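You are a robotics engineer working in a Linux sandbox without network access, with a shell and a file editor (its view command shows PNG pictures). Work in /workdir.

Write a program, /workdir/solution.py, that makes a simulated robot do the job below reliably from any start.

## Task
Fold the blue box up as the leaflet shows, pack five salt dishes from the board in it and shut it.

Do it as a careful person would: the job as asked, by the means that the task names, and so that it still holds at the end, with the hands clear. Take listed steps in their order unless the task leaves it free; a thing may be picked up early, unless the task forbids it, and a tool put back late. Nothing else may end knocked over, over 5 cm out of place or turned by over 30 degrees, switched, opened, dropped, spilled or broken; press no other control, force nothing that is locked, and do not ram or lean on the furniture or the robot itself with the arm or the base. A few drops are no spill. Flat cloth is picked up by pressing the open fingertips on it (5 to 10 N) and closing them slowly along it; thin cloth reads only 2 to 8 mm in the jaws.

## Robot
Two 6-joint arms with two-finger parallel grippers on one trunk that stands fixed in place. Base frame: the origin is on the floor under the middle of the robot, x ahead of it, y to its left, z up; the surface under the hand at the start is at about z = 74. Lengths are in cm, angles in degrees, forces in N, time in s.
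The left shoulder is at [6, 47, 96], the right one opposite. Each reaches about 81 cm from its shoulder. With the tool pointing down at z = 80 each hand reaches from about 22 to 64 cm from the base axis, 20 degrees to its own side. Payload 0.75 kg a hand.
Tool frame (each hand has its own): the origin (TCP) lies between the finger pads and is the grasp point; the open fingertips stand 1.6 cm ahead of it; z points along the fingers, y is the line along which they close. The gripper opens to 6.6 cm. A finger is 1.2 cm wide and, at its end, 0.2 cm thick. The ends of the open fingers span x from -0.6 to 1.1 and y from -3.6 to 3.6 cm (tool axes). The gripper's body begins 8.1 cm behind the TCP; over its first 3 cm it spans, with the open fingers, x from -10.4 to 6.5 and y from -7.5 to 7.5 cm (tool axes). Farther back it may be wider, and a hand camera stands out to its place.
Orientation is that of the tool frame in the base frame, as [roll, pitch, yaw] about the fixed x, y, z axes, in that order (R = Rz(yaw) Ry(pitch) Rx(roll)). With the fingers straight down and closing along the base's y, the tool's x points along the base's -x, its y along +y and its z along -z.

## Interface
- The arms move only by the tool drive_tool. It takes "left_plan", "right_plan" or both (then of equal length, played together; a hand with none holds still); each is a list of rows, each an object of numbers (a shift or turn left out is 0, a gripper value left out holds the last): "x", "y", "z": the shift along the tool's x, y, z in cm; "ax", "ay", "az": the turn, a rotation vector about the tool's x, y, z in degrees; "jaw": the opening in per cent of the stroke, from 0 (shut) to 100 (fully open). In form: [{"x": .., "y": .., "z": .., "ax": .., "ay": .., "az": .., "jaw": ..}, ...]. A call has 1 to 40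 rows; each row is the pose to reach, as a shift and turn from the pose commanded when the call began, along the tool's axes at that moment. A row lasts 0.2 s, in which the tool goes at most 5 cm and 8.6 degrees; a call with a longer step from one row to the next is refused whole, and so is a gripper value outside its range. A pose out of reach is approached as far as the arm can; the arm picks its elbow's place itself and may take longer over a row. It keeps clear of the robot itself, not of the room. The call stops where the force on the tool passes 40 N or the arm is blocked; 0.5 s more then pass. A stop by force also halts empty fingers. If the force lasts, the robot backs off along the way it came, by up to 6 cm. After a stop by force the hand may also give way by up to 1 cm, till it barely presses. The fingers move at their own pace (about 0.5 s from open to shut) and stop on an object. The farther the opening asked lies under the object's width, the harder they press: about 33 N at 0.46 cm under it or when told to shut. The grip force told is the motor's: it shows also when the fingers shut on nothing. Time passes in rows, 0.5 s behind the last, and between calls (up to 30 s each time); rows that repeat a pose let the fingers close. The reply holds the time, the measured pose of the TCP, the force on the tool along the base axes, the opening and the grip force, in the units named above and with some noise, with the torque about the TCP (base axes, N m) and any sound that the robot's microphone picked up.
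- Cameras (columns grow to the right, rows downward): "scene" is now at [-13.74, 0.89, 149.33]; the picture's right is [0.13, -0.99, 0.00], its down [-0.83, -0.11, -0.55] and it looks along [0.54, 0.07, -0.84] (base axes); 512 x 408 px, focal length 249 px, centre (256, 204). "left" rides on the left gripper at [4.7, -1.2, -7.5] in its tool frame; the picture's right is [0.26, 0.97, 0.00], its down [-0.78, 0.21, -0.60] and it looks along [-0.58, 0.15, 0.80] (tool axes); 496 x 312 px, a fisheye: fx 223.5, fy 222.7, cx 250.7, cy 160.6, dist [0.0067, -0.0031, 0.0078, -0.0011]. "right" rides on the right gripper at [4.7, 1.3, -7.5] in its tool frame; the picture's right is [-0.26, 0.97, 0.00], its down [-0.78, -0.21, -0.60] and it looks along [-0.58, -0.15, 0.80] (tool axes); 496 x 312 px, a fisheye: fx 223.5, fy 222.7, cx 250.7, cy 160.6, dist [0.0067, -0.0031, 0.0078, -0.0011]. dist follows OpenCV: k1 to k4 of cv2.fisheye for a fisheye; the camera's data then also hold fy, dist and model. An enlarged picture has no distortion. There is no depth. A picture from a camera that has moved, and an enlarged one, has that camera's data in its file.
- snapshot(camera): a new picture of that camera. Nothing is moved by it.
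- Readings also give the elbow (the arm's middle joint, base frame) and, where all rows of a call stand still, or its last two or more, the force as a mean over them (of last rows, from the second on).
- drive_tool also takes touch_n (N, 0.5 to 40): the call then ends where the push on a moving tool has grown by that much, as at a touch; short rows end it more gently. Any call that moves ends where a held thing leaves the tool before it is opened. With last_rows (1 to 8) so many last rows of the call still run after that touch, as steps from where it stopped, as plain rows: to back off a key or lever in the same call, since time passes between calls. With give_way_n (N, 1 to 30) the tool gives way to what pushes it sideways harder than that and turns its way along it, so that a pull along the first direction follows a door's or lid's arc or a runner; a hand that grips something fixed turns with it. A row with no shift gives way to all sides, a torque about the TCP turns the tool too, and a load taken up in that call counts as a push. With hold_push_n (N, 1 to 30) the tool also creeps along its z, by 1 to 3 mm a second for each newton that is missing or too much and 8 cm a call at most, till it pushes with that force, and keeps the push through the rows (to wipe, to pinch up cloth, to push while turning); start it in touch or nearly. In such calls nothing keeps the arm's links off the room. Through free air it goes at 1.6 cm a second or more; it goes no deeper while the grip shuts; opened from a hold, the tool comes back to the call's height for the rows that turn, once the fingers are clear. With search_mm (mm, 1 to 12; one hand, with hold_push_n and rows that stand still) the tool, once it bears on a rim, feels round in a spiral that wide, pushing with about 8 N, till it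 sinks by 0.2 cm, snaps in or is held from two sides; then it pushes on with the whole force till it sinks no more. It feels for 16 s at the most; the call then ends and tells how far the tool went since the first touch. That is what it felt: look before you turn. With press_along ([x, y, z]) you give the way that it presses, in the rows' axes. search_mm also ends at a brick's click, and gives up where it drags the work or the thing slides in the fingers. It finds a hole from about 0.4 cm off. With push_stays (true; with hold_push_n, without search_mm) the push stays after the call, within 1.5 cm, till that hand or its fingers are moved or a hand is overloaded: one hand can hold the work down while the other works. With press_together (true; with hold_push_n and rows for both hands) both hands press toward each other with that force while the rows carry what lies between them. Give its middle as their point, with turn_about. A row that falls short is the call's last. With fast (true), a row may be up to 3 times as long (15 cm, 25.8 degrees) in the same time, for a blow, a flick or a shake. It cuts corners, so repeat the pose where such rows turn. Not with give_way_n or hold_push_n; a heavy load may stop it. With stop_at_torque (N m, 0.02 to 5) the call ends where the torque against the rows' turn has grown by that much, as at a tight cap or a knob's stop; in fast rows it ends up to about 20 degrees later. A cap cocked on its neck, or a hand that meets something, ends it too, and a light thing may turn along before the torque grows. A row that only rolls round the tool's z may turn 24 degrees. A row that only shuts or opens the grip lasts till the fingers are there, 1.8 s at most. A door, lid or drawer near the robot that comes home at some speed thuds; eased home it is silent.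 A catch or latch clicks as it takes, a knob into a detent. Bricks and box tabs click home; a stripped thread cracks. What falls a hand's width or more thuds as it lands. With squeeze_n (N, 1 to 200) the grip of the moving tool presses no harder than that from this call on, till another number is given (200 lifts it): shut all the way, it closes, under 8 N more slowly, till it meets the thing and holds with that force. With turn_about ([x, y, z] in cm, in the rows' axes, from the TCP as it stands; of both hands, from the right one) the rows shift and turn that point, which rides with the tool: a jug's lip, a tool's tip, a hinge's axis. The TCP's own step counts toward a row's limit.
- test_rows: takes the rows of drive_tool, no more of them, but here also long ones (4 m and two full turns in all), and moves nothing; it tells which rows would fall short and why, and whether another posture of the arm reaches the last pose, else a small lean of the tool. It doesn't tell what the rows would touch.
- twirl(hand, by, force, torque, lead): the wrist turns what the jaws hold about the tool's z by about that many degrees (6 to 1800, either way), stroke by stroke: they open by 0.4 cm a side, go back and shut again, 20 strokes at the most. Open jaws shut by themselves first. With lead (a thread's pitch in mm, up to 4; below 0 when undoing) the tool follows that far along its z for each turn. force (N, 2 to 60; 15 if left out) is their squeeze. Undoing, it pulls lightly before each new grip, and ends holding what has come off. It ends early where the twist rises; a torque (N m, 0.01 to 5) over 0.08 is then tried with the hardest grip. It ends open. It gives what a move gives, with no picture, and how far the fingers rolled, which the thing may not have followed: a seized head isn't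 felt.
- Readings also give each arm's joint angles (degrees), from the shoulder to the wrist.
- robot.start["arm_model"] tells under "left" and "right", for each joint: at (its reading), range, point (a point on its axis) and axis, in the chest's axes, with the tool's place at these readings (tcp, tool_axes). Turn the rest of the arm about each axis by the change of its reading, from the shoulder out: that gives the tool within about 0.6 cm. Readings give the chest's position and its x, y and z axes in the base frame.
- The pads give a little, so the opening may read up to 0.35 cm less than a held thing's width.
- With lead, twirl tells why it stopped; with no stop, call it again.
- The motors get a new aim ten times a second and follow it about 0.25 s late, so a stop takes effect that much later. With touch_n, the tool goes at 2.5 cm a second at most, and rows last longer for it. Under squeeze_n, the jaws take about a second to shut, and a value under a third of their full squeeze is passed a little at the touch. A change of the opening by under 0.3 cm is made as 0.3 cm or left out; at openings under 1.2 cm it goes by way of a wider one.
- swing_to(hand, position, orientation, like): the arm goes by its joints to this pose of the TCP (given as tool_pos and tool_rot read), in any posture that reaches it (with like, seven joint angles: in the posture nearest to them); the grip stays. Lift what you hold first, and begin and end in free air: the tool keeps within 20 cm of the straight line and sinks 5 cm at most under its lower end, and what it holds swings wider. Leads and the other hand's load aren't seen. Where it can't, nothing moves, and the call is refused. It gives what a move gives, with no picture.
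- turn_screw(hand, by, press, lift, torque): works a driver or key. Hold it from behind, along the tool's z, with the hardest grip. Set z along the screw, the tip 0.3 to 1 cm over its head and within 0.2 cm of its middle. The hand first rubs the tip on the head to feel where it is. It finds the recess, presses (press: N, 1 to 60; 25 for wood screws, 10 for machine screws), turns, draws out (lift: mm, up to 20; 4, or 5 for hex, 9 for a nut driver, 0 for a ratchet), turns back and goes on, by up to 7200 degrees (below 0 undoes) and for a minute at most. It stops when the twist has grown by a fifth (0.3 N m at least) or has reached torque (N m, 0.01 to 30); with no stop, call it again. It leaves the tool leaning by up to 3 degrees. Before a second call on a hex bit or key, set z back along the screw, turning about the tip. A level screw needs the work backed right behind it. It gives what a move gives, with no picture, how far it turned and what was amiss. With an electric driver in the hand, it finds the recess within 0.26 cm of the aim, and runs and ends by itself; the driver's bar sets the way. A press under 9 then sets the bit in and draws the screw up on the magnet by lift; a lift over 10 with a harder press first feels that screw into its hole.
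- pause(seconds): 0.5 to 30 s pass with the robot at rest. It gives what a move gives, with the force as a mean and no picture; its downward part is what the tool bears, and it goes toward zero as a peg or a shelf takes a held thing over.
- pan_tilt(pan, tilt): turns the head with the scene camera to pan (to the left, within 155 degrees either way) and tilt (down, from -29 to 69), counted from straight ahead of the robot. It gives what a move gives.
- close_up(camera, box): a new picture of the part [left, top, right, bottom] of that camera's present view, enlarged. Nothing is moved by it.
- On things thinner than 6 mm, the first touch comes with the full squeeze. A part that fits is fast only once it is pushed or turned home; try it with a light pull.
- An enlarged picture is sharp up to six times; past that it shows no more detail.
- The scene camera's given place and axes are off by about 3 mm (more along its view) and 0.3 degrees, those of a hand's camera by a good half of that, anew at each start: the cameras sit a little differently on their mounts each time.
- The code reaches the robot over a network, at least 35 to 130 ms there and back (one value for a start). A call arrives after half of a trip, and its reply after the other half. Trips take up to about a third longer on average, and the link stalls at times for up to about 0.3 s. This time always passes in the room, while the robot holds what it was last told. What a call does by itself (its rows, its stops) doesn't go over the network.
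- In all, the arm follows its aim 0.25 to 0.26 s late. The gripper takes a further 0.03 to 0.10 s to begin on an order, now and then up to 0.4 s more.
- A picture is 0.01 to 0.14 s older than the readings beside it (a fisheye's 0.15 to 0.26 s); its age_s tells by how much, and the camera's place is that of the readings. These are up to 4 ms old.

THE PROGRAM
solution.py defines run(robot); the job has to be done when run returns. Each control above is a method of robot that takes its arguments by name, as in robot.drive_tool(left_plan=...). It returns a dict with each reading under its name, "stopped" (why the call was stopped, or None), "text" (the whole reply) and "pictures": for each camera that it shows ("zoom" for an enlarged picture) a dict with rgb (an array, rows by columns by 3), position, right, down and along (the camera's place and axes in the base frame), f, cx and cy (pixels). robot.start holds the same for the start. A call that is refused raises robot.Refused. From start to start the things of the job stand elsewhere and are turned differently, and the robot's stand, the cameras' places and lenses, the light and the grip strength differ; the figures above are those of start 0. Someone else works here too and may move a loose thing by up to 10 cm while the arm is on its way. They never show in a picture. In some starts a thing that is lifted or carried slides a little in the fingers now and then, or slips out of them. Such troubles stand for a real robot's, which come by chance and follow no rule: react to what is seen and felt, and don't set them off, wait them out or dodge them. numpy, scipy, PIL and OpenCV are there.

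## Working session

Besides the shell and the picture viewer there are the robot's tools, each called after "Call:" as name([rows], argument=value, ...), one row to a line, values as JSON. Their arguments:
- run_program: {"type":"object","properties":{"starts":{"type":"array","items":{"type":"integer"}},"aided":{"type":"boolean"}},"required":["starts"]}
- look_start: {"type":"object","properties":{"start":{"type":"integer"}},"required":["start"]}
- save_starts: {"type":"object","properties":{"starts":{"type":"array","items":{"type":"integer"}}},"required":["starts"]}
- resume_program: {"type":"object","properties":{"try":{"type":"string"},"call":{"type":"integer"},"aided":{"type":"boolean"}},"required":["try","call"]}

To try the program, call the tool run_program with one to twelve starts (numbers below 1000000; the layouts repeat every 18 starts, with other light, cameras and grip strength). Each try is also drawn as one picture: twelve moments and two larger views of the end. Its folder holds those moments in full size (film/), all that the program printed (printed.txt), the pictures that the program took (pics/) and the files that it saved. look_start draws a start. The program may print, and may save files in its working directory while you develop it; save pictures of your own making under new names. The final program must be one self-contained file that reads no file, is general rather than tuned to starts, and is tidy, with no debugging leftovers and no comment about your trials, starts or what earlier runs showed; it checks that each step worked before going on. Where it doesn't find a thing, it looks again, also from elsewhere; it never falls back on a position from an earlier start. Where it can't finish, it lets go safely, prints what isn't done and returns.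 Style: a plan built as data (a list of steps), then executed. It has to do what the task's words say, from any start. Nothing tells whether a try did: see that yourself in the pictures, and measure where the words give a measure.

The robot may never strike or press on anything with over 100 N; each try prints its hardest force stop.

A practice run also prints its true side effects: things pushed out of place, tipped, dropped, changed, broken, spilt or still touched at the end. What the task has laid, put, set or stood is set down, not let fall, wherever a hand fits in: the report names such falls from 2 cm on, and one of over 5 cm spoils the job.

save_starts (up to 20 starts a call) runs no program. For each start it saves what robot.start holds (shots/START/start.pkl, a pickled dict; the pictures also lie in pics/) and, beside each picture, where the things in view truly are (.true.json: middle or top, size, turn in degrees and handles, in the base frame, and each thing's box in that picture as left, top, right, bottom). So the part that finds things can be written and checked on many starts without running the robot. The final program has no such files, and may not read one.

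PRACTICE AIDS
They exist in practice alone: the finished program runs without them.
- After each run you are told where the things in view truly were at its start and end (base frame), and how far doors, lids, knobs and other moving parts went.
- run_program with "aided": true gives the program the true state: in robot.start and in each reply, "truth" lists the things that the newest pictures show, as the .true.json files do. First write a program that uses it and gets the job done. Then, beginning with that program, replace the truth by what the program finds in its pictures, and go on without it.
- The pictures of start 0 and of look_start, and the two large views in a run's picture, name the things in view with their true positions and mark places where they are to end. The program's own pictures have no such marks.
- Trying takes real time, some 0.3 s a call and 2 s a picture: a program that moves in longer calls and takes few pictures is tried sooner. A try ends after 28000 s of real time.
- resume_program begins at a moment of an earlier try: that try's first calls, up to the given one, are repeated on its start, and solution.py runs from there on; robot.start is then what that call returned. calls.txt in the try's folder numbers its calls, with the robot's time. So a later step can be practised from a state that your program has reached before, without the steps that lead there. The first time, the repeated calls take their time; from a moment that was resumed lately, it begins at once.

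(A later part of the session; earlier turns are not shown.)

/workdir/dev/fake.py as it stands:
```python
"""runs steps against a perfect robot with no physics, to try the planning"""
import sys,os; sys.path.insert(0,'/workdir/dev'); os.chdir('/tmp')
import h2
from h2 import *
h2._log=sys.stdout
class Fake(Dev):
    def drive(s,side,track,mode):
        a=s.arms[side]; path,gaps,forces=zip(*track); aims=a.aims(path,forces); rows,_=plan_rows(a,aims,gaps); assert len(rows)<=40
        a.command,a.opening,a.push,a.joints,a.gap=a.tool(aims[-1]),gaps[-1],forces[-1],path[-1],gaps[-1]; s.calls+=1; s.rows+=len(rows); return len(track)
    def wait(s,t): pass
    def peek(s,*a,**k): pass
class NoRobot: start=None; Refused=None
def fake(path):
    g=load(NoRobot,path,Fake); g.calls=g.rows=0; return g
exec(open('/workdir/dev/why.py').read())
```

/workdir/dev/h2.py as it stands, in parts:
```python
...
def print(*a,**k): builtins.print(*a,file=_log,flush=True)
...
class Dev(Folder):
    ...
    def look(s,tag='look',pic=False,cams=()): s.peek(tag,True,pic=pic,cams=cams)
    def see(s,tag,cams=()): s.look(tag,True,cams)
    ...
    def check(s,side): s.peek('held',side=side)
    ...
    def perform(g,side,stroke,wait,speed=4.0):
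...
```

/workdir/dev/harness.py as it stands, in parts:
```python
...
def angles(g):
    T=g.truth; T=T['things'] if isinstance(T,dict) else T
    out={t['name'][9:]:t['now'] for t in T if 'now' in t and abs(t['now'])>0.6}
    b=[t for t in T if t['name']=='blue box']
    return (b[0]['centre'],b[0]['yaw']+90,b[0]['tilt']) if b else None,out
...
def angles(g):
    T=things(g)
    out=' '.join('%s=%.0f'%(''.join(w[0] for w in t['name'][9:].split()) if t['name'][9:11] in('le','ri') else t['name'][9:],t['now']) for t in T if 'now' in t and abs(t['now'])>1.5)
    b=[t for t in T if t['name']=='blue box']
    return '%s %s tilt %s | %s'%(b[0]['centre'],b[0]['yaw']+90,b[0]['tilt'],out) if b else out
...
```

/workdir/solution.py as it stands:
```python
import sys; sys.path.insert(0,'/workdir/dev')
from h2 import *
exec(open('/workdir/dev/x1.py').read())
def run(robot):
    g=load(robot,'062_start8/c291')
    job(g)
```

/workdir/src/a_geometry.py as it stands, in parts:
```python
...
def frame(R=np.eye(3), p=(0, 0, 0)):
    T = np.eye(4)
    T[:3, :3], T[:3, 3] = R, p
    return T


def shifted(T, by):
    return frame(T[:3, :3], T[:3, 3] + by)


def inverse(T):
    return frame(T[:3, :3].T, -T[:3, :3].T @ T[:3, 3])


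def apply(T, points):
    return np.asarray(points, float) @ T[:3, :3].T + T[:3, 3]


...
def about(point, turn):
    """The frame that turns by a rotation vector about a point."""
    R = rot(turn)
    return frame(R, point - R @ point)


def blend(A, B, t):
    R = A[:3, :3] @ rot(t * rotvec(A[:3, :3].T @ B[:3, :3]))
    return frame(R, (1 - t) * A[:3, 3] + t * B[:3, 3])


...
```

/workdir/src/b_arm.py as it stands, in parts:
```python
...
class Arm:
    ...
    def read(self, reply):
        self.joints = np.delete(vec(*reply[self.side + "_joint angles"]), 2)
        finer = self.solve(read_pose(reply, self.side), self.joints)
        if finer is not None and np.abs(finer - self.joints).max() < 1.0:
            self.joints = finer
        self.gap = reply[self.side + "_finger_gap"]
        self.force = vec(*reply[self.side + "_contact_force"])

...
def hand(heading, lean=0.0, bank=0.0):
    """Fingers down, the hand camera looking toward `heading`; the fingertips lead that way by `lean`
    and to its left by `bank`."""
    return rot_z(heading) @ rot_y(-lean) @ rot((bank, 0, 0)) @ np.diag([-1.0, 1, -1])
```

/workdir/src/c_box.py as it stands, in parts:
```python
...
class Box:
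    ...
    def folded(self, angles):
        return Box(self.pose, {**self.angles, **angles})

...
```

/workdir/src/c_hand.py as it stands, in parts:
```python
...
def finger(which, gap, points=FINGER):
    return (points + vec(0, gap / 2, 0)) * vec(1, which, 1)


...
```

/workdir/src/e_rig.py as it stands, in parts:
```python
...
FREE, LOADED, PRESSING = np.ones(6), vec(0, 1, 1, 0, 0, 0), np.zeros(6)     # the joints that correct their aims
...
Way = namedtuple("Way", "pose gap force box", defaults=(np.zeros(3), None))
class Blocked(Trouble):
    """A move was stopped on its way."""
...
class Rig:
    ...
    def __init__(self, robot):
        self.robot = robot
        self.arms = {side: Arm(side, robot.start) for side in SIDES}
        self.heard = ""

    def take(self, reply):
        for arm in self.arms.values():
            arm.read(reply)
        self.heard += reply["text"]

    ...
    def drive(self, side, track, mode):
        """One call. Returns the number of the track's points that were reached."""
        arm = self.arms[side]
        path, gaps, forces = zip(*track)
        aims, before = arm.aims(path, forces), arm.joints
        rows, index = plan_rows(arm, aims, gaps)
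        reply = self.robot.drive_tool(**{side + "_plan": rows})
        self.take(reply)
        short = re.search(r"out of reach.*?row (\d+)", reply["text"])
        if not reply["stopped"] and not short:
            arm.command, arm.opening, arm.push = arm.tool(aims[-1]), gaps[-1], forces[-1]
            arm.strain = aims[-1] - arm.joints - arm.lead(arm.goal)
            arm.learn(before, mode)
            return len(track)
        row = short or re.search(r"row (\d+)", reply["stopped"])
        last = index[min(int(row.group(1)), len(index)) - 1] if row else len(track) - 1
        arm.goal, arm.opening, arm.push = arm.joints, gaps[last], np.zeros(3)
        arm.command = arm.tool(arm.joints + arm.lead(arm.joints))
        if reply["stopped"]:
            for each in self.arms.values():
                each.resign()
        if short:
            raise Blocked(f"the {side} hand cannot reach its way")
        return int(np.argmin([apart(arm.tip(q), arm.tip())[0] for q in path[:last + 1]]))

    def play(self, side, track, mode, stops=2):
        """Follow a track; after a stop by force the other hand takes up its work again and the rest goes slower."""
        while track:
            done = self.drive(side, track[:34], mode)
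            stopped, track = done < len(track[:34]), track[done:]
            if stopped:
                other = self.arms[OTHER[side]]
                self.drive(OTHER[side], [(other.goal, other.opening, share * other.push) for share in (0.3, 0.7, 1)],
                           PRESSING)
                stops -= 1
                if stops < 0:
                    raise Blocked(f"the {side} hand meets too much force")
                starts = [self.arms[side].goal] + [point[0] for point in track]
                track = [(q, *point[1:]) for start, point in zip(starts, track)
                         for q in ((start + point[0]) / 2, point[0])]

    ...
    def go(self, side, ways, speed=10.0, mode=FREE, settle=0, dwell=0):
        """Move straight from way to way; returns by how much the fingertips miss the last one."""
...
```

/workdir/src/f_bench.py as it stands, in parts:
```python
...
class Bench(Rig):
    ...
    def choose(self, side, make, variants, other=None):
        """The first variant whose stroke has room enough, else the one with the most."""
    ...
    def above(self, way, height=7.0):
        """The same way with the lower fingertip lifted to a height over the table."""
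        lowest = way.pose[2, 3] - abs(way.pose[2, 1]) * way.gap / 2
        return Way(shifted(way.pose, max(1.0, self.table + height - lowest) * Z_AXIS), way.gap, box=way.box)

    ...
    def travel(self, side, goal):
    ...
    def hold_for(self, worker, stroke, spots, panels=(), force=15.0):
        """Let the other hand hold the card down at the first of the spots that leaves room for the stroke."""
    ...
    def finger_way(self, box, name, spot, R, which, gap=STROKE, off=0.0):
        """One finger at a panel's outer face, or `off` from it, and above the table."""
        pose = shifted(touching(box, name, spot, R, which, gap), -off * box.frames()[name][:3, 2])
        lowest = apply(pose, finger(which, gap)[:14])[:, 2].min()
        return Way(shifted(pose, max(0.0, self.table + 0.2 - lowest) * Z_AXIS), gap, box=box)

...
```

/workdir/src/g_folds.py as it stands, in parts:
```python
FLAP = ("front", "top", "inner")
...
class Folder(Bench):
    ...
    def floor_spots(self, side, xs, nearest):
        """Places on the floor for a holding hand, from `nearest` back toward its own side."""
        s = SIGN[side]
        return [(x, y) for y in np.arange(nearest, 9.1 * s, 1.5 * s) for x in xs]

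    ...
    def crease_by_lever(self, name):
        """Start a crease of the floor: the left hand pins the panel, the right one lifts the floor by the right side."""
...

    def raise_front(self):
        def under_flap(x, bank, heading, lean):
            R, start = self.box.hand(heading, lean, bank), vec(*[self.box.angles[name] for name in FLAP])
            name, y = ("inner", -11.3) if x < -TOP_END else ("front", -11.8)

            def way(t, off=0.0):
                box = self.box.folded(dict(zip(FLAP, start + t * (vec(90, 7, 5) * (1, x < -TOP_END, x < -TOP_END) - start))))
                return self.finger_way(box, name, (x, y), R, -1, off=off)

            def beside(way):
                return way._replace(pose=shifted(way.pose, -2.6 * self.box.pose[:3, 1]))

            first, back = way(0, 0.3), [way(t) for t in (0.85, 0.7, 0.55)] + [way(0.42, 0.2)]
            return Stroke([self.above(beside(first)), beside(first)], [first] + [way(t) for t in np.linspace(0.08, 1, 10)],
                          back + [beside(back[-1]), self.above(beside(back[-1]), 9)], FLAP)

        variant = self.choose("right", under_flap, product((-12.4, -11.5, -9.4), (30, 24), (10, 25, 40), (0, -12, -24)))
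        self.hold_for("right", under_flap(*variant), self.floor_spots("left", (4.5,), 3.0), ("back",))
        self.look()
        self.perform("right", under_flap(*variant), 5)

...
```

```bash
cd /workdir; python3 - <<'E'
s=open('src/g_folds.py').read()
a=s.index('    def raise_front')
s=s[:a]+'''    def raise_wall(self, wall):
        """A finger goes under the front flap or the lid from the right and pushes the wall up against the ears."""
        def under_flap(spot, bank, heading, lean):
            R, (name, x, y) = self.box.hand(heading, lean, bank), spot
            start = self.box.angles[wall]

            def way(t, off=0.0):
                box = self.box.folded({wall: start + t * (90 - start)})
                if name != wall:
                    box = box.folded({flap: box.angles[flap] + t * give for flap, give in gives.items()})
                return self.finger_way(box, name, (x, y), R, -1, off=off)

            def beside(way):
                return way._replace(pose=shifted(way.pose, -(y + reach + 1.3) * self.box.pose[:3, 1]))

            first, back = way(0, 0.3), [way(t) for t in (0.85, 0.7, 0.55)] + [way(0.4, 0.3)]
            return Stroke([self.above(beside(first), 9), beside(first)], [first] + [way(t) for t in np.linspace(0.08, 1, 10)],
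                          back + [beside(back[-1]), self.above(beside(back[-1]), 11)], touched)

        if wall == "front":
            spots, headings, leans = [("inner", -12.4, -11.3), ("inner", -11.5, -11.3)], (10, 25, 40), (0, -12, -24)
            gives, reach, touched, hold = {"top": 7, "inner": 5}, 12.6, FLAP, 4.5
        else:
            spots, headings, leans = [("right wing", 14.5, -14.3)], (-10, -25, 0), (0, 12, -12, 24)
            gives, reach, touched, hold = {"lid": 4, "right wing": 4}, WING_END, ("right wing", "lid", "back"), -1.0
        variant = self.choose("right", under_flap, product(spots, (30, 24, 40), headings, leans))
        self.hold_for("right", under_flap(*variant), self.floor_spots("left", (hold,), 3.0), ("back",) * (wall == "front"))
        self.look()
        self.perform("right", under_flap(*variant), 5)

    def straddling(self, pose, spare, box):
        """From a frame with shut fingers inside the front wall, the way with the other finger `spare` before it."""
        points = apply(inverse(box.pose) @ pose, finger(1, 0.0)[::2])
        across = (pose[:3, 1] @ box.pose[:3, 0])
        gap = max(0.0, (points[points[:, 2] < WALL + CARD, 0].max(initial=-9) + HALF_X + CARD / 2 + spare) / -across)
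        return Way(pose @ frame(p=(0, gap / 2, 0)), gap, box=box)

    def roll_front(self):
        """One finger rolls the inner wall over the ears until its tabs meet the floor. A slanted pinch then lifts
        them over it, and a loose grip strokes them down into their slots."""
        def rolled(y, lean, x, z, bank, spare=0.0):
            box = self.box.folded(dict(zip(FLAP, (90, 80, 100))))
            return self.straddling(frame(box.hand(90, lean, bank), box.at(x, y, z)), spare, box)

        def roll(y, lean):
            shapes = [(*[self.box.angles[name] for name in FLAP], 0, 2.7), (90, 8, 5, -20, 2.7), (91, 45, 8, -22, 2.7),
                      (90, 85, 15, -5, 2.9), (89, 97, 35, 14, 3.1), (89, 97, 58, 26, 3.2)]
            if self.box.angles["top"] > 30:
                shapes[1:3] = [(88, shapes[0][1] + 5, shapes[0][2] + 5, -10, 2.7)] * 2
                shapes[3] = (90, 85, max(15, shapes[0][2]), -5, 2.9)

            def way(t, off=0.0):
                *angles, bank, along = [np.interp(t, range(len(shapes)), values) for values in zip(*shapes)]
                box = self.box.folded(dict(zip(FLAP, angles)))
                pose = self.finger_way(box, "inner", (-TOP_END - along, y), box.hand(90, lean, bank), -1, 0.0, off).pose
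                return self.straddling(pose, np.interp(t, (3, 5), (0.7, 0.15)), box)

            first, opened = way(0, 0.8), rolled(y, lean, -4.6, 1.5, 3, 0.8)
            return Stroke([self.above(first, 11), first], [way(t) for t in np.linspace(0.25, 5, 20)],
                          [rolled(y, lean, -5.4, 1.2, 34), opened, self.above(opened, 10)], FLAP + ("right front ear",))

        variant = self.choose("right", roll, product((-8.0, -6), (5, 15, -5)))
        self.hold_for("right", roll(*variant), self.floor_spots("left", (4.5,), 3.0), ("back",))
        self.look()
        stroke, arm = roll(*variant), self.arms["right"]
        self.travel("right", stroke.enter[0])
        self.go("right", stroke.enter[1:], settle=1)
        self.go("right", stroke.work, speed=4, mode=LOADED)
        self.heard = ""
        for _ in range(4):
            wide, shut = stroke.work[-1], rolled(*variant, -5.4, 1.4, 26)
            for _ in range(14):
                before = arm.gap
                share = np.clip((wide.gap - arm.gap + 0.3) / (wide.gap - shut.gap), 0, 1)
                self.go("right", [Way(blend(wide.pose, shut.pose, share), 0.0)], speed=3, mode=PRESSING, dwell=6)
                self.check("right")
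                if abs(before - arm.gap) < 0.03:
                    break
            self.go("right", [Way(about(self.box.at(-HALF_X, 0, WALL), 8 * self.box.pose[:3, 1]) @ shut.pose, 0.0)],
                    speed=2, mode=PRESSING, dwell=6)
            self.check("right")
            loose = [rolled(*variant, -5.35, z, bank, 0.05) for z, bank in ((1.2, 26), (1.3, 14), (1.2, 3), (0.7, 3))]
            self.go("right", loose, speed=2, mode=PRESSING, dwell=6)
            self.check("right")
            if "click" in self.heard:
                break
        self.go("right", stroke.leave[1:], speed=6, mode=PRESSING)
'''
open('src/g_folds.py','w').write(s)
s=open('src/e_rig.py').read()
s=s.replace('''                stops -= 1
                if stops < 0:
                    raise Blocked(f"the {side} hand meets too much force")
''','''                stops -= 0.3 if self.slipped else 1
                if stops < 0:
                    raise Blocked(f"the {side} hand meets too much force")
''').replace('''        row = short or re.search''','''        self.slipped = "left the tool" in (reply["stopped"] or "")
        row = short or re.search''').replace('''        self.heard = ""

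    def take''','''        self.heard, self.slipped = "", False

    def take''').replace('''self.heard += reply["text"]''','''self.heard += "".join(re.findall(r"heard:(.*)", reply["text"]))''')
open('src/e_rig.py','w').write(s)
E
cat > dev/x1.py <<'E'
def job(g):
    g.focus=(-4,0,2); g.mag=5; g.check=lambda side: g.peek('held',side=side,pic=False); h=g.hold_for; g.hold_for=lambda *a,**k:None
    g.roll_front(); g.hold_for=h; g.box=g.box.folded({'front':90,'top':83,'inner':97}); g.focus=(5,0,2); g.mag=3.5; g.see('rolled',('right',)); print(g.heard)
    g.crease_by_lever('back'); g.box=g.box.folded({'back':21}); g.see('levered')
    g.raise_wall('back'); g.see('raised')
E
sed -i 's#062_start8/c291#059_start8/c247#' solution.py;  python3 -c "
exec(open('/workdir/dev/fake.py').read()); exec(open('/workdir/dev/x1.py').read())
g=fake('059_start8/c247'); job(g)"
```

```text
   right roll 1.0 [-8.  5.]

   right lever 1.0 [50  5]Traceback (most recent call last):
  File "<string>", line 3, in <module>
    g=fake('059_start8/c247'); job(g)
                               ~~~^^^
  File "<string>", line 4, in job
  File "/workdir/src/g_folds.py", line 153, in crease_by_lever
    self.pin_for(lever(*variant), name, pins)
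    ~~~~~~~~~~~~^^^^^^^^^^^^^^^^^^^^^^^^^^^^^
  File "/workdir/src/g_folds.py", line 129, in pin_for
    variant = self.choose("left", pin, product(spots, (0, -25, 25, -50), (12, 24, 36), (0, 12, -12)), other)
  File "/workdir/src/f_bench.py", line 39, in choose
    raise Trouble(f"the {side} hand has no room for its work")
h2.Trouble: the left hand has no room for its work
```

```bash
cd /workdir; ls; ls src dev; wc -l src/*.py; cat src/a_geometry.py src/b_arm.py src/c_box.py
```

```text
dev
pics
runs
shots
solution.py
src
start0
v
dev:
__pycache__
base0.py
cal1.py
cal2.py
conv.py
fake.py
fr.py
fr2.py
fr3.py
h2.py
harness.py
kin.py
kp.py
lib.py
sheet.py
steps1.py
steps2.py
t1.py
t2.py
t3.py
tools.py
why.py
x1.py
x_rig.py

src:
a_geometry.py
b_arm.py
c_box.py
c_hand.py
d_vision.py
e_rig.py
f_bench.py
g_folds.py
  100 src/a_geometry.py
  144 src/b_arm.py
  114 src/c_box.py
   62 src/c_hand.py
  205 src/d_vision.py
  156 src/e_rig.py
  156 src/f_bench.py
  254 src/g_folds.py
 1191 total
import re
from collections import namedtuple
from itertools import product

import cv2
import numpy as np
from scipy.ndimage import map_coordinates
from scipy.optimize import least_squares
from scipy.spatial import ConvexHull
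from scipy.spatial.distance import cdist
from scipy.spatial.transform import Rotation


class Trouble(Exception):
    """A step did not work and cannot be put right."""


# ---------------------------------------------------------------- geometry (cm, degrees)

X_AXIS, Y_AXIS, Z_AXIS = np.eye(3)


def vec(*values):
    return np.array(values, float)


def unit(v):
    return v / np.maximum(np.linalg.norm(v, axis=-1, keepdims=True), 1e-12)


def sind(a):
    return np.sin(np.radians(a))


def cosd(a):
    return np.cos(np.radians(a))


def wrap(a):
    return (a + 180.0) % 360.0 - 180.0


def rot(rotvec):
    return cv2.Rodrigues(np.radians(np.asarray(rotvec, float)))[0]


def rotvec(R):
    return Rotation.from_matrix(R).as_rotvec(degrees=True)


def rot_y(a):
    c, s = cosd(a), sind(a)
    return np.array([[c, 0, s], [0, 1, 0], [-s, 0, c]])


def rot_z(a):
    c, s = cosd(a), sind(a)
    return np.array([[c, -s, 0], [s, c, 0], [0, 0, 1]])


def frame(R=np.eye(3), p=(0, 0, 0)):
    T = np.eye(4)
    T[:3, :3], T[:3, 3] = R, p
    return T


def shifted(T, by):
    return frame(T[:3, :3], T[:3, 3] + by)


def inverse(T):
    return frame(T[:3, :3].T, -T[:3, :3].T @ T[:3, 3])


def apply(T, points):
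    return np.asarray(points, float) @ T[:3, :3].T + T[:3, 3]


def nudge(six):
    """A small shift and turn as a frame."""
    return frame(rot(six[3:]), six[:3])


def about(point, turn):
    """The frame that turns by a rotation vector about a point."""
    R = rot(turn)
    return frame(R, point - R @ point)


def blend(A, B, t):
    R = A[:3, :3] @ rot(t * rotvec(A[:3, :3].T @ B[:3, :3]))
    return frame(R, (1 - t) * A[:3, 3] + t * B[:3, 3])


def apart(A, B):
    """Distance and angle between two frames."""
    c = (np.trace(A[:3, :3].T @ B[:3, :3]) - 1) / 2
    return np.linalg.norm(A[:3, 3] - B[:3, 3]), np.degrees(np.arccos(np.clip(c, -1, 1)))


# ---------------------------------------------------------------- the arms

SIDES = ("left", "right")
SIGN = {"left": 1, "right": -1}
UPPER_ARM, FOREARM, WRIST_TO_TCP = vec(6, 0, 30), 30.0, 19.97
JOINT_LOW, JOINT_HIGH = vec(-172, -100, 6, -172, -100, -172), vec(172, 68, 172, 172, 122, 172)
TIP = frame(p=(0.25, 0, 1.6))       # midway between the fingertips, in the tool frame
STROKE = 6.6
STICTION = vec(0.14, 1.2, 0.4, 0.12, 0.27, 0.15)        # by how much a moving joint trails its aim
STIFFNESS = vec(75, 460, 400, 135, 65, 18)              # of the joints, N cm per degree


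def read_pose(reply, side):
    R = Rotation.from_euler("xyz", reply[side + "_tool_rot"], degrees=True).as_matrix()
    return frame(R, reply[side + "_tool_pos"])


def camera_frame(picture):
    axes = np.c_[picture["right"], picture["down"], picture["along"]]
    return frame(Rotation.from_matrix(axes).as_matrix(), picture["position"])


class Arm:
    """One arm: its kinematics, what it was last told, and the errors of its readings."""

    def __init__(self, side, start):
        self.side, self.spin = side, -SIGN[side]
        self.shoulder = vec(*start["arm_model"][side]["point"][1]) + np.round(start["chest position"], 1)
        self.command = read_pose(start, side)
        self.camera = inverse(self.command) @ camera_frame(start["pictures"][side])
        self.offset = np.zeros(6)       # true joint angles less the readings
        self.mount = np.zeros(6)        # true place of the hand camera on its mount
        self.bias = np.zeros(6)         # further lead that the joints need, whichever way they move
        self.drag = np.zeros(6)         # and the part of it that changes with the way
        self.sense = np.zeros(6)        # the way each joint moved last
        self.read(start)
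        self.goal = self.joints         # the readings it was last sent to
        self.push = np.zeros(3)         # the force it was last told to exert
        self.opening = self.gap         # the opening it was last told

    def read(self, reply):
        self.joints = np.delete(vec(*reply[self.side + "_joint angles"]), 2)
        finer = self.solve(read_pose(reply, self.side), self.joints)
        if finer is not None and np.abs(finer - self.joints).max() < 1.0:
            self.joints = finer
        self.gap = reply[self.side + "_finger_gap"]
        self.force = vec(*reply[self.side + "_contact_force"])

    def links(self, q):
        """Elbow, wrist and tool frame at joint angles q."""
        R = rot_z(self.spin * q[0]) @ rot_y(q[1])
        elbow = self.shoulder + R @ UPPER_ARM
        R = R @ rot_y(q[2]) @ rot_z(self.spin * q[3])
        wrist = elbow + FOREARM * R[:, 2]
        R = R @ rot_y(q[4]) @ rot_z(self.spin * q[5])
        return elbow, wrist, frame(R, wrist + WRIST_TO_TCP * R[:, 2])

    def tool(self, q):
        return self.links(q)[2]

    def solve(self, T, near=None):
        """Joint angles for a tool frame, or None where it is out of reach."""
        w = T[:3, 3] - WRIST_TO_TCP * T[:3, 2] - self.shoulder
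        a, b, d = np.linalg.norm(UPPER_ARM), FOREARM, np.linalg.norm(w)
        if not abs(a - b) < d < a + b:
            return None
        heading, crank = np.degrees(np.arctan2(w[1], w[0])), np.degrees(np.arctan2(UPPER_ARM[0], UPPER_ARM[2]))
        lift = np.degrees(np.arctan2(np.hypot(w[0], w[1]), w[2]) - np.arccos((a * a + d * d - b * b) / (2 * a * d))) - crank
        bend = 180 - np.degrees(np.arccos((a * a + b * b - d * d) / (2 * a * b))) + crank
        M = (rot_z(heading) @ rot_y(lift + bend)).T @ T[:3, :3]
        roll, pitch, twist = np.degrees([np.arctan2(M[1, 2], M[0, 2]), np.arccos(np.clip(M[2, 2], -1, 1)),
                                         np.arctan2(M[2, 1], -M[2, 0])])
        if near is not None and abs(wrap(self.spin * roll - near[3])) > 90:
            roll, pitch, twist = roll + 180, -pitch, twist + 180
        return vec(self.spin * heading, lift, bend, wrap(self.spin * roll), pitch, wrap(self.spin * twist))

    def tip(self, q=None):
        """The true frame of the fingertips."""
        return self.tool((self.joints if q is None else q) + self.offset) @ TIP

    def joints_for(self, tip, near=None):
        """The readings at which the fingertips truly are in this frame."""
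        q = self.solve(tip @ inverse(TIP), near)
        return None if q is None else q - self.offset

    def eye(self, q):
        """The true frame of the hand camera at the readings q."""
        return self.tool(q + self.offset) @ self.camera @ nudge(self.mount)

    def limbs(self, q):
        """Points along the forearm."""
        elbow, wrist, _ = self.links(q)
        return np.linspace(wrist, elbow, 9)

    def ease(self, q):
        """How far the arm is from its limits and its singular postures; 0 at the limit, 1 or more when at ease."""
        span = np.linalg.norm(self.links(q)[1] - self.shoulder)
        return min((59 - span) / 2, (span - 18) / 4, (q[4] - 10) / 6, (q - JOINT_LOW).min() / 4,
                   (JOINT_HIGH - q).min() / 4)

    def resign(self):
        """Take the present posture as the one that was asked for."""
        self.command, self.sense = self.tool(self.joints), np.zeros(6)

    def give(self, q, force):
        """By how much the aims must lead for the fingertips to push with this force."""
        if not np.any(force):
            return np.zeros(6)
        slope = np.array([self.tip(q + d)[:3, 3] - self.tip(q - d)[:3, 3] for d in 0.5 * np.eye(6)])
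        return np.degrees(slope @ force) / STIFFNESS

    def lead(self, q):
        """By how much the aims must lead against friction and sag; the shoulder's share grows with the reach."""
        reach = np.linalg.norm((self.links(q)[1] - self.shoulder)[:2]) - 45
        shoulder = (0.019 * self.sense[1] - 0.027) * reach - 0.35
        return self.sense * (STICTION + self.drag) + self.bias + vec(0, shoulder, 0, 0, 0, 0)

    def aims(self, path, forces):
        """Motor aims along a path of readings."""
        aims, turned = [], self.joints
        for q, force in zip(path, forces):
            step = q - turned
            moves = (step * self.sense > 0) | (np.abs(step) > 0.08)
            self.sense = np.where(moves, np.sign(step), self.sense)
            turned = np.where(moves, q, turned)
            aims.append(q + self.lead(q) + self.give(q, force))
        self.goal = path[-1]
        return aims

    def learn(self, before, joints):
        """Take up what is left between goal and reading, in the given joints."""
        left = np.clip(self.goal - self.joints, -1.0, 1.0)
        telling = (np.abs(self.joints - before) > 0.1) | (left * self.sense > 0)
        left = left * telling * joints
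        self.bias += 0.5 * left
        self.drag = np.clip(self.drag + 0.2 * left * self.sense, -0.5 * STICTION, 0.5 * STICTION)


def hand(heading, lean=0.0, bank=0.0):
    """Fingers down, the hand camera looking toward `heading`; the fingertips lead that way by `lean`
    and to its left by `bank`."""
    return rot_z(heading) @ rot_y(-lean) @ rot((bank, 0, 0)) @ np.diag([-1.0, 1, -1])


# ---------------------------------------------------------------- the box
# Box axes: x from the front wall to the lid, y to the left, z up; the origin is on the table under the floor's middle.

CARD = 0.27
HALF_X, HALF_Y, WALL = 6.14, 13.15, 3.95
EAR_X, FRONT_EAR_END, BACK_EAR_END = 5.85, 10.78, 10.45
SIDE_TOP, TOP_END, INNER_END, TAB_END = 17.0, 10.7, 14.37, 14.67
LID_END, LID_Y, TUCK_END, WING_END = 21.25, 12.72, 24.35, 15.75
BEND_X = HALF_X + WALL


def mirrored(half):
    return half + [(x, -y) for x, y in reversed(half)]


def make_panels():
    """name: (parent, point on the crease, axis of the fold, outline on the flat blank)"""
    panels = {
        "floor": (None, (0, 0), (0, 1), mirrored([(-HALF_X, HALF_Y), (HALF_X, HALF_Y)])),
        "front": ("floor", (-HALF_X, 0), (0, 1), mirrored([(-BEND_X, HALF_Y), (-HALF_X, HALF_Y)])),
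        "top": ("front", (-BEND_X, 0), (0, 1), mirrored([(-TOP_END, 12.8), (-BEND_X, 12.8)])),
        "inner": ("top", (-TOP_END, 0), (0, 1), mirrored([(-INNER_END, 5.45), (-TAB_END, 5.6), (-TAB_END, 8.8),
                                                          (-INNER_END, 8.95), (-INNER_END, 12.5), (-TOP_END, 12.8)])),
        "back": ("floor", (HALF_X, 0), (0, -1), mirrored([(HALF_X, HALF_Y), (BEND_X, HALF_Y)])),
        "lid": ("back", (BEND_X, 0), (0, -1), mirrored([(BEND_X, LID_Y), (LID_END, LID_Y)])),
        "tuck": ("lid", (LID_END, 0), (0, -1), mirrored([(LID_END, 12.15), (TUCK_END, 11.0)])),
    }
    for side, s in SIGN.items():
        for name, parent, point, axis, outline in (
                ("side", "floor", (0, HALF_Y), (s, 0),
                 [(-EAR_X, HALF_Y), (-EAR_X, SIDE_TOP), (EAR_X, SIDE_TOP), (EAR_X, HALF_Y)]),
                ("front ear", side + " side", (-EAR_X, 15), (0, 1),
                 [(-EAR_X, 13.45), (-FRONT_EAR_END, 13.45), (-FRONT_EAR_END, 15.8), (-8.95, 16.8), (-EAR_X, 16.8)]),
                ("back ear", side + " side", (EAR_X, 15), (0, -1),
                 [(EAR_X, 16.8), (8.5, 16.8), (BACK_EAR_END, 15.8), (BACK_EAR_END, 13.45), (EAR_X, 13.45)]),
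                ("wing", "lid", (15, LID_Y), (s, 0),
                 [(10.65, LID_Y), (10.75, 13.3), (11.2, 13.95), (12.2, 14.8), (13.95, WING_END), (19.45, WING_END),
                  (20.6, LID_Y)])):
            panels[side + " " + name] = (parent, (point[0], s * point[1]), axis, [(x, s * y) for x, y in outline][::s])
    return panels


PANELS = make_panels()
CREASES = list(PANELS)[1:]
GRID = 20


def panel_masks():
    masks = np.zeros((len(PANELS), 44 * GRID, 38 * GRID), np.uint8)
    for mask, (_, _, _, outline) in zip(masks, PANELS.values()):
        corners = (np.array(outline) + (17, 19)) * GRID - 0.5
        cv2.fillPoly(mask, [np.round(corners[:, ::-1] * 16).astype(np.int32)], 1, shift=4)
    return masks.astype(bool)


PANEL_MASKS = panel_masks()


def on_panel(name, points):
    """Which of these points of the flat blank lie within a panel's outline."""
    mask = PANEL_MASKS[list(PANELS).index(name)]
    cell = np.floor(np.clip((points[:, :2] + (17, 19)) * GRID, 0, np.array(mask.shape) - 1)).astype(int)
    return mask[cell[:, 0], cell[:, 1]]


def panel_points(name):
    """Points along a panel's outline and across its face."""
    corners = np.c_[PANELS[name][3], np.full(len(PANELS[name][3]), CARD / 2)]
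    rim = [np.linspace(a, b, int(np.linalg.norm(b - a) / 0.7) + 1, endpoint=False)
           for a, b in zip(corners, np.roll(corners, -1, 0))]
    grid = np.array(list(product(np.arange(-15, 25, 1.3), np.arange(-16.9, 17, 1.3), [CARD / 2])))
    return np.concatenate(rim + [grid[on_panel(name, grid)]])


PANEL_POINTS = {name: panel_points(name) for name in PANELS}


class Box:
    """Where the box lies and how far each crease is folded."""

    def __init__(self, pose, angles=None):
        self.pose = pose
        self.angles = dict(angles or dict.fromkeys(CREASES, 0.0))

    def folded(self, angles):
        return Box(self.pose, {**self.angles, **angles})

    def frames(self):
        """For each panel, the frame that takes it from the flat blank to the room."""
        frames = {"floor": self.pose}
        for name in CREASES:
            parent, point, axis, _ = PANELS[name]
            frames[name] = frames[parent] @ about(vec(*point, CARD / 2), self.angles[name] * vec(*axis, 0))
        return frames

    def at(self, *point):
        return apply(self.pose, point)

    def hand(self, heading, lean=0.0, bank=0.0):
        return self.pose[:3, :3] @ hand(heading, lean, bank)

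    def tipped(self, name, angle):
        """The box turned about one of the floor's creases, with that panel left lying on the table."""
        _, point, axis, _ = PANELS[name]
        turn = about(vec(*point, CARD / 2), -angle * vec(*axis, 0))
        return Box(self.pose @ turn, {**self.angles, name: angle})

    def points(self, skip=()):
        """Points of all panels, and which of them belong to the panels in `skip`."""
        frames = self.frames()
        return (np.concatenate([apply(frames[name], p) for name, p in PANEL_POINTS.items()]),
                np.concatenate([np.full(len(p), name in skip) for name, p in PANEL_POINTS.items()]))
```

```bash
cd /workdir; cat src/c_hand.py src/e_rig.py
```

```text
# ---------------------------------------------------------------- the hand's shape, in the fingertips' frame

def finger_section(depth, count):
    """Points across the finger on the +y side, its inner face at y = 0."""
    return [(x, y, -depth) for x in np.linspace(-0.5 - 0.37 * depth, 0.5 + 0.21 * depth, count)
            for y in (0.096 * depth, 0.15 + 0.42 * depth)]


def block(x0, x1, y0, y1, z0, z1, spacing=1.4):
    """Points on the faces of a block."""
    low, high = vec(x0, y0, z0), vec(x1, y1, z1)
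    axes = [np.linspace(a, b, int(np.ceil((b - a) / spacing)) + 1) for a, b in zip(low, high)]
    points = np.stack(np.meshgrid(*axes), -1).reshape(-1, 3)
    return points[((points == low) | (points == high)).any(1)]


def planes(points):
    return np.unique(ConvexHull(points).equations.round(6), axis=0)


def outside(solid, points):
    """How far the points are at least from a convex solid; negative inside it."""
    return (points @ solid[:, :3].T + solid[:, 3]).max(1)


FINGER = np.concatenate([finger_section(depth, 7) for depth in np.arange(0, 7, 0.12)])
FINGER_COARSE = np.concatenate([finger_section(depth, 3) for depth in np.linspace(0, 8.8, 9)])
BODY_PARTS = [block(-4, 2.6, -7.5, 7.5, -11.4, -8.8), block(2.6, 6.2, -2.8, 2.8, -11, -8.6),
              block(-11.6, -2.5, -2.2, 2.2, -15.3, -11), block(-2.8, 2.8, -3.2, 3.2, -22, -11.4, 2.0)]
BODY = np.concatenate(BODY_PARTS)
FINGER_SOLID, BODY_SOLIDS = planes(FINGER_COARSE), [planes(part) for part in BODY_PARTS]
LINK_RADIUS = 3.2


def finger(which, gap, points=FINGER):
    return (points + vec(0, gap / 2, 0)) * vec(1, which, 1)


def hand_points(gap):
    return np.r_[finger(1, gap, FINGER_COARSE), finger(-1, gap, FINGER_COARSE), BODY]


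def hand_distance(pose, gap, points):
    """How far each point is from the fingers and from the rest of a hand."""
    local = apply(inverse(pose), points)
    body = np.min([outside(solid, local) for solid in BODY_SOLIDS], 0)
    local[:, 1] = np.abs(local[:, 1]) - gap / 2
    return outside(FINGER_SOLID, local), body


def touching(box, name, spot, R, which, gap, face=-1):
    """The frame of the fingertips at which one finger, its tip over a spot of a panel, just touches the panel's
    outer (-1) or inner (1) face. R is the hand's orientation in the room."""
    panel = box.frames()[name]
    local = inverse(panel) @ frame(R)
    local[:3, 3] = vec(*spot, 0) - local[:3, 1] * which * gap / 2
    points = apply(local, finger(which, gap))
    nearest = (face * points[on_panel(name, points), 2]).min()
    local[2, 3] += (1 + face) * CARD / 2 - face * nearest
    return panel @ local


# ---------------------------------------------------------------- moving

FREE, LOADED, PRESSING = np.ones(6), vec(0, 1, 1, 0, 0, 0), np.zeros(6)     # the joints that correct their aims
ROW_KEYS = ("x", "y", "z", "ax", "ay", "az")
OTHER = {"left": "right", "right": "left"}

# A place on a hand's way: the fingertips' frame, the opening, the push, and the box's shape at that moment.
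Way = namedtuple("Way", "pose gap force box", defaults=(np.zeros(3), None))


class Blocked(Trouble):
    """A move was stopped on its way."""


def plan_rows(arm, aims, gaps):
    """The rows for these aims, long steps split, and for each row the aim that it leads to."""
    rows, index, last = [], [], arm.command
    for k, (q, gap) in enumerate(zip(aims, gaps)):
        pose = arm.tool(q)
        distance, angle = apart(last, pose)
        count = int(max(distance / 4.7, angle / 8.2)) + 1
        for part in range(1, count + 1):
            step = inverse(arm.command) @ blend(last, pose, part / count)
            rows.append(dict(zip(ROW_KEYS, map(float, np.r_[step[:3, 3], rotvec(step[:3, :3])])),
                             jaw=float(np.clip(100 * gap / STROKE, 0, 100))))
            index.append(k)
        last = pose
    return rows, index


class Rig:
    """Both arms, moved one at a time along tracks of (readings, opening, push)."""

    def __init__(self, robot):
        self.robot = robot
        self.arms = {side: Arm(side, robot.start) for side in SIDES}
        self.heard, self.slipped = "", False

    def take(self, reply):
        for arm in self.arms.values():
            arm.read(reply)
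        self.heard += "".join(re.findall(r"heard:(.*)", reply["text"]))

    def wait(self, seconds):
        self.take(self.robot.pause(seconds=seconds))

    def drive(self, side, track, mode):
        """One call. Returns the number of the track's points that were reached."""
        arm = self.arms[side]
        path, gaps, forces = zip(*track)
        aims, before = arm.aims(path, forces), arm.joints
        rows, index = plan_rows(arm, aims, gaps)
        reply = self.robot.drive_tool(**{side + "_plan": rows})
        self.take(reply)
        short = re.search(r"out of reach.*?row (\d+)", reply["text"])
        if not reply["stopped"] and not short:
            arm.command, arm.opening, arm.push = arm.tool(aims[-1]), gaps[-1], forces[-1]
            arm.strain = aims[-1] - arm.joints - arm.lead(arm.goal)
            arm.learn(before, mode)
            return len(track)
        self.slipped = "left the tool" in (reply["stopped"] or "")
        row = short or re.search(r"row (\d+)", reply["stopped"])
        last = index[min(int(row.group(1)), len(index)) - 1] if row else len(track) - 1
        arm.goal, arm.opening, arm.push = arm.joints, gaps[last], np.zeros(3)
        arm.command = arm.tool(arm.joints + arm.lead(arm.joints))
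        if reply["stopped"]:
            for each in self.arms.values():
                each.resign()
        if short:
            raise Blocked(f"the {side} hand cannot reach its way")
        return int(np.argmin([apart(arm.tip(q), arm.tip())[0] for q in path[:last + 1]]))

    def play(self, side, track, mode, stops=2):
        """Follow a track; after a stop by force the other hand takes up its work again and the rest goes slower."""
        while track:
            done = self.drive(side, track[:34], mode)
            stopped, track = done < len(track[:34]), track[done:]
            if stopped:
                other = self.arms[OTHER[side]]
                self.drive(OTHER[side], [(other.goal, other.opening, share * other.push) for share in (0.3, 0.7, 1)],
                           PRESSING)
                stops -= 0.3 if self.slipped else 1
                if stops < 0:
                    raise Blocked(f"the {side} hand meets too much force")
                starts = [self.arms[side].goal] + [point[0] for point in track]
                track = [(q, *point[1:]) for start, point in zip(starts, track)
                         for q in ((start + point[0]) / 2, point[0])]

    def track(self, side, ways, speed):
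        arm = self.arms[side]
        last, q, track = Way(arm.tip(arm.goal), arm.opening, arm.push), arm.goal, []
        for way in ways:
            distance, angle = apart(last.pose, way.pose)
            seconds = max(distance / speed, angle / 25, abs(way.gap - last.gap) / 8,
                          np.linalg.norm(way.force - last.force) / 20)
            for t in np.linspace(0, 1, max(1, int(np.ceil(seconds / 0.2))) + 1)[1:]:
                q = arm.joints_for(blend(last.pose, way.pose, t))
                if q is None:
                    raise Blocked(f"the {side} hand cannot reach its way")
                track.append((q, last.gap + t * (way.gap - last.gap), last.force + t * (way.force - last.force)))
            last = way
        return track

    def go(self, side, ways, speed=10.0, mode=FREE, settle=0, dwell=0):
        """Move straight from way to way; returns by how much the fingertips miss the last one."""
        arm, track = self.arms[side], self.track(side, ways, speed)
        self.play(side, track + track[-1:] * dwell, mode)
        for _ in range(settle):
            if apart(arm.tip(), ways[-1].pose)[0] > 0.1:
                self.play(side, track[-1:], mode)
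        return arm.tip()[:3, 3] - ways[-1].pose[:3, 3]


# ---------------------------------------------------------------- keeping clear

PLATE_EDGE, PLATE_TOP = 17.5, 83.3      # the plate that the arms stand on
AMPLE = 1.5                             # clearance that counts as enough


def arm_cloud(arm, ways):
    """What an arm takes up along its ways: points of the hand and of the forearm's axis."""
    return (np.concatenate([apply(way.pose, hand_points(way.gap)) for way in ways]),
            np.concatenate([arm.limbs(arm.joints_for(way.pose)) for way in ways]))


def clearance(arm, ways, table, things, other=None, touched=(), needed=-np.inf):
    """The least room that an arm has along its ways, in cm, its ease counted in; ends early once below `needed`.
    `things` are points to keep off, `other` is the other arm's cloud; the fingers may meet the `touched` panels."""
    least = AMPLE
    postures = [arm.joints_for(way.pose) for way in ways]
    if any(q is None for q in postures):
        return -np.inf
    least = min(least, AMPLE * min(arm.ease(q) for q in postures))
    for way, q in zip(ways, postures):
        if least < needed:
            break
        limbs, points = arm.limbs(q), apply(way.pose, hand_points(way.gap))
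        middle = apply(way.pose, (0, 0, -10))
        rooms = [np.maximum(points[:, 0] - PLATE_EDGE, points[:, 2] - PLATE_TOP).min() - 0.7,
                 points[-len(BODY):, 2].min() - table]
        cloud = things if other is None else np.r_[things, other[0]]
        near = cloud[np.linalg.norm(cloud - middle, axis=1) < 16]
        if len(near):
            rooms.append(np.min(hand_distance(way.pose, way.gap, near)))
        if other is not None:
            rooms.append(np.min(hand_distance(way.pose, way.gap, other[1])) - LINK_RADIUS)
            rooms.append(cdist(limbs, other[1]).min() - 2 * LINK_RADIUS)
        rooms.append(cdist(limbs, cloud[::3]).min() - LINK_RADIUS)
        if way.box is not None:
            card, meant = way.box.points(touched)
            fingers, body = hand_distance(way.pose, way.gap, card)
            rooms += [body.min(), fingers[~meant].min() + (0.0 if not touched else 0.2 if "floor" == touched[0] else 1.0)]
        least = min(least, *rooms)
    return least
```

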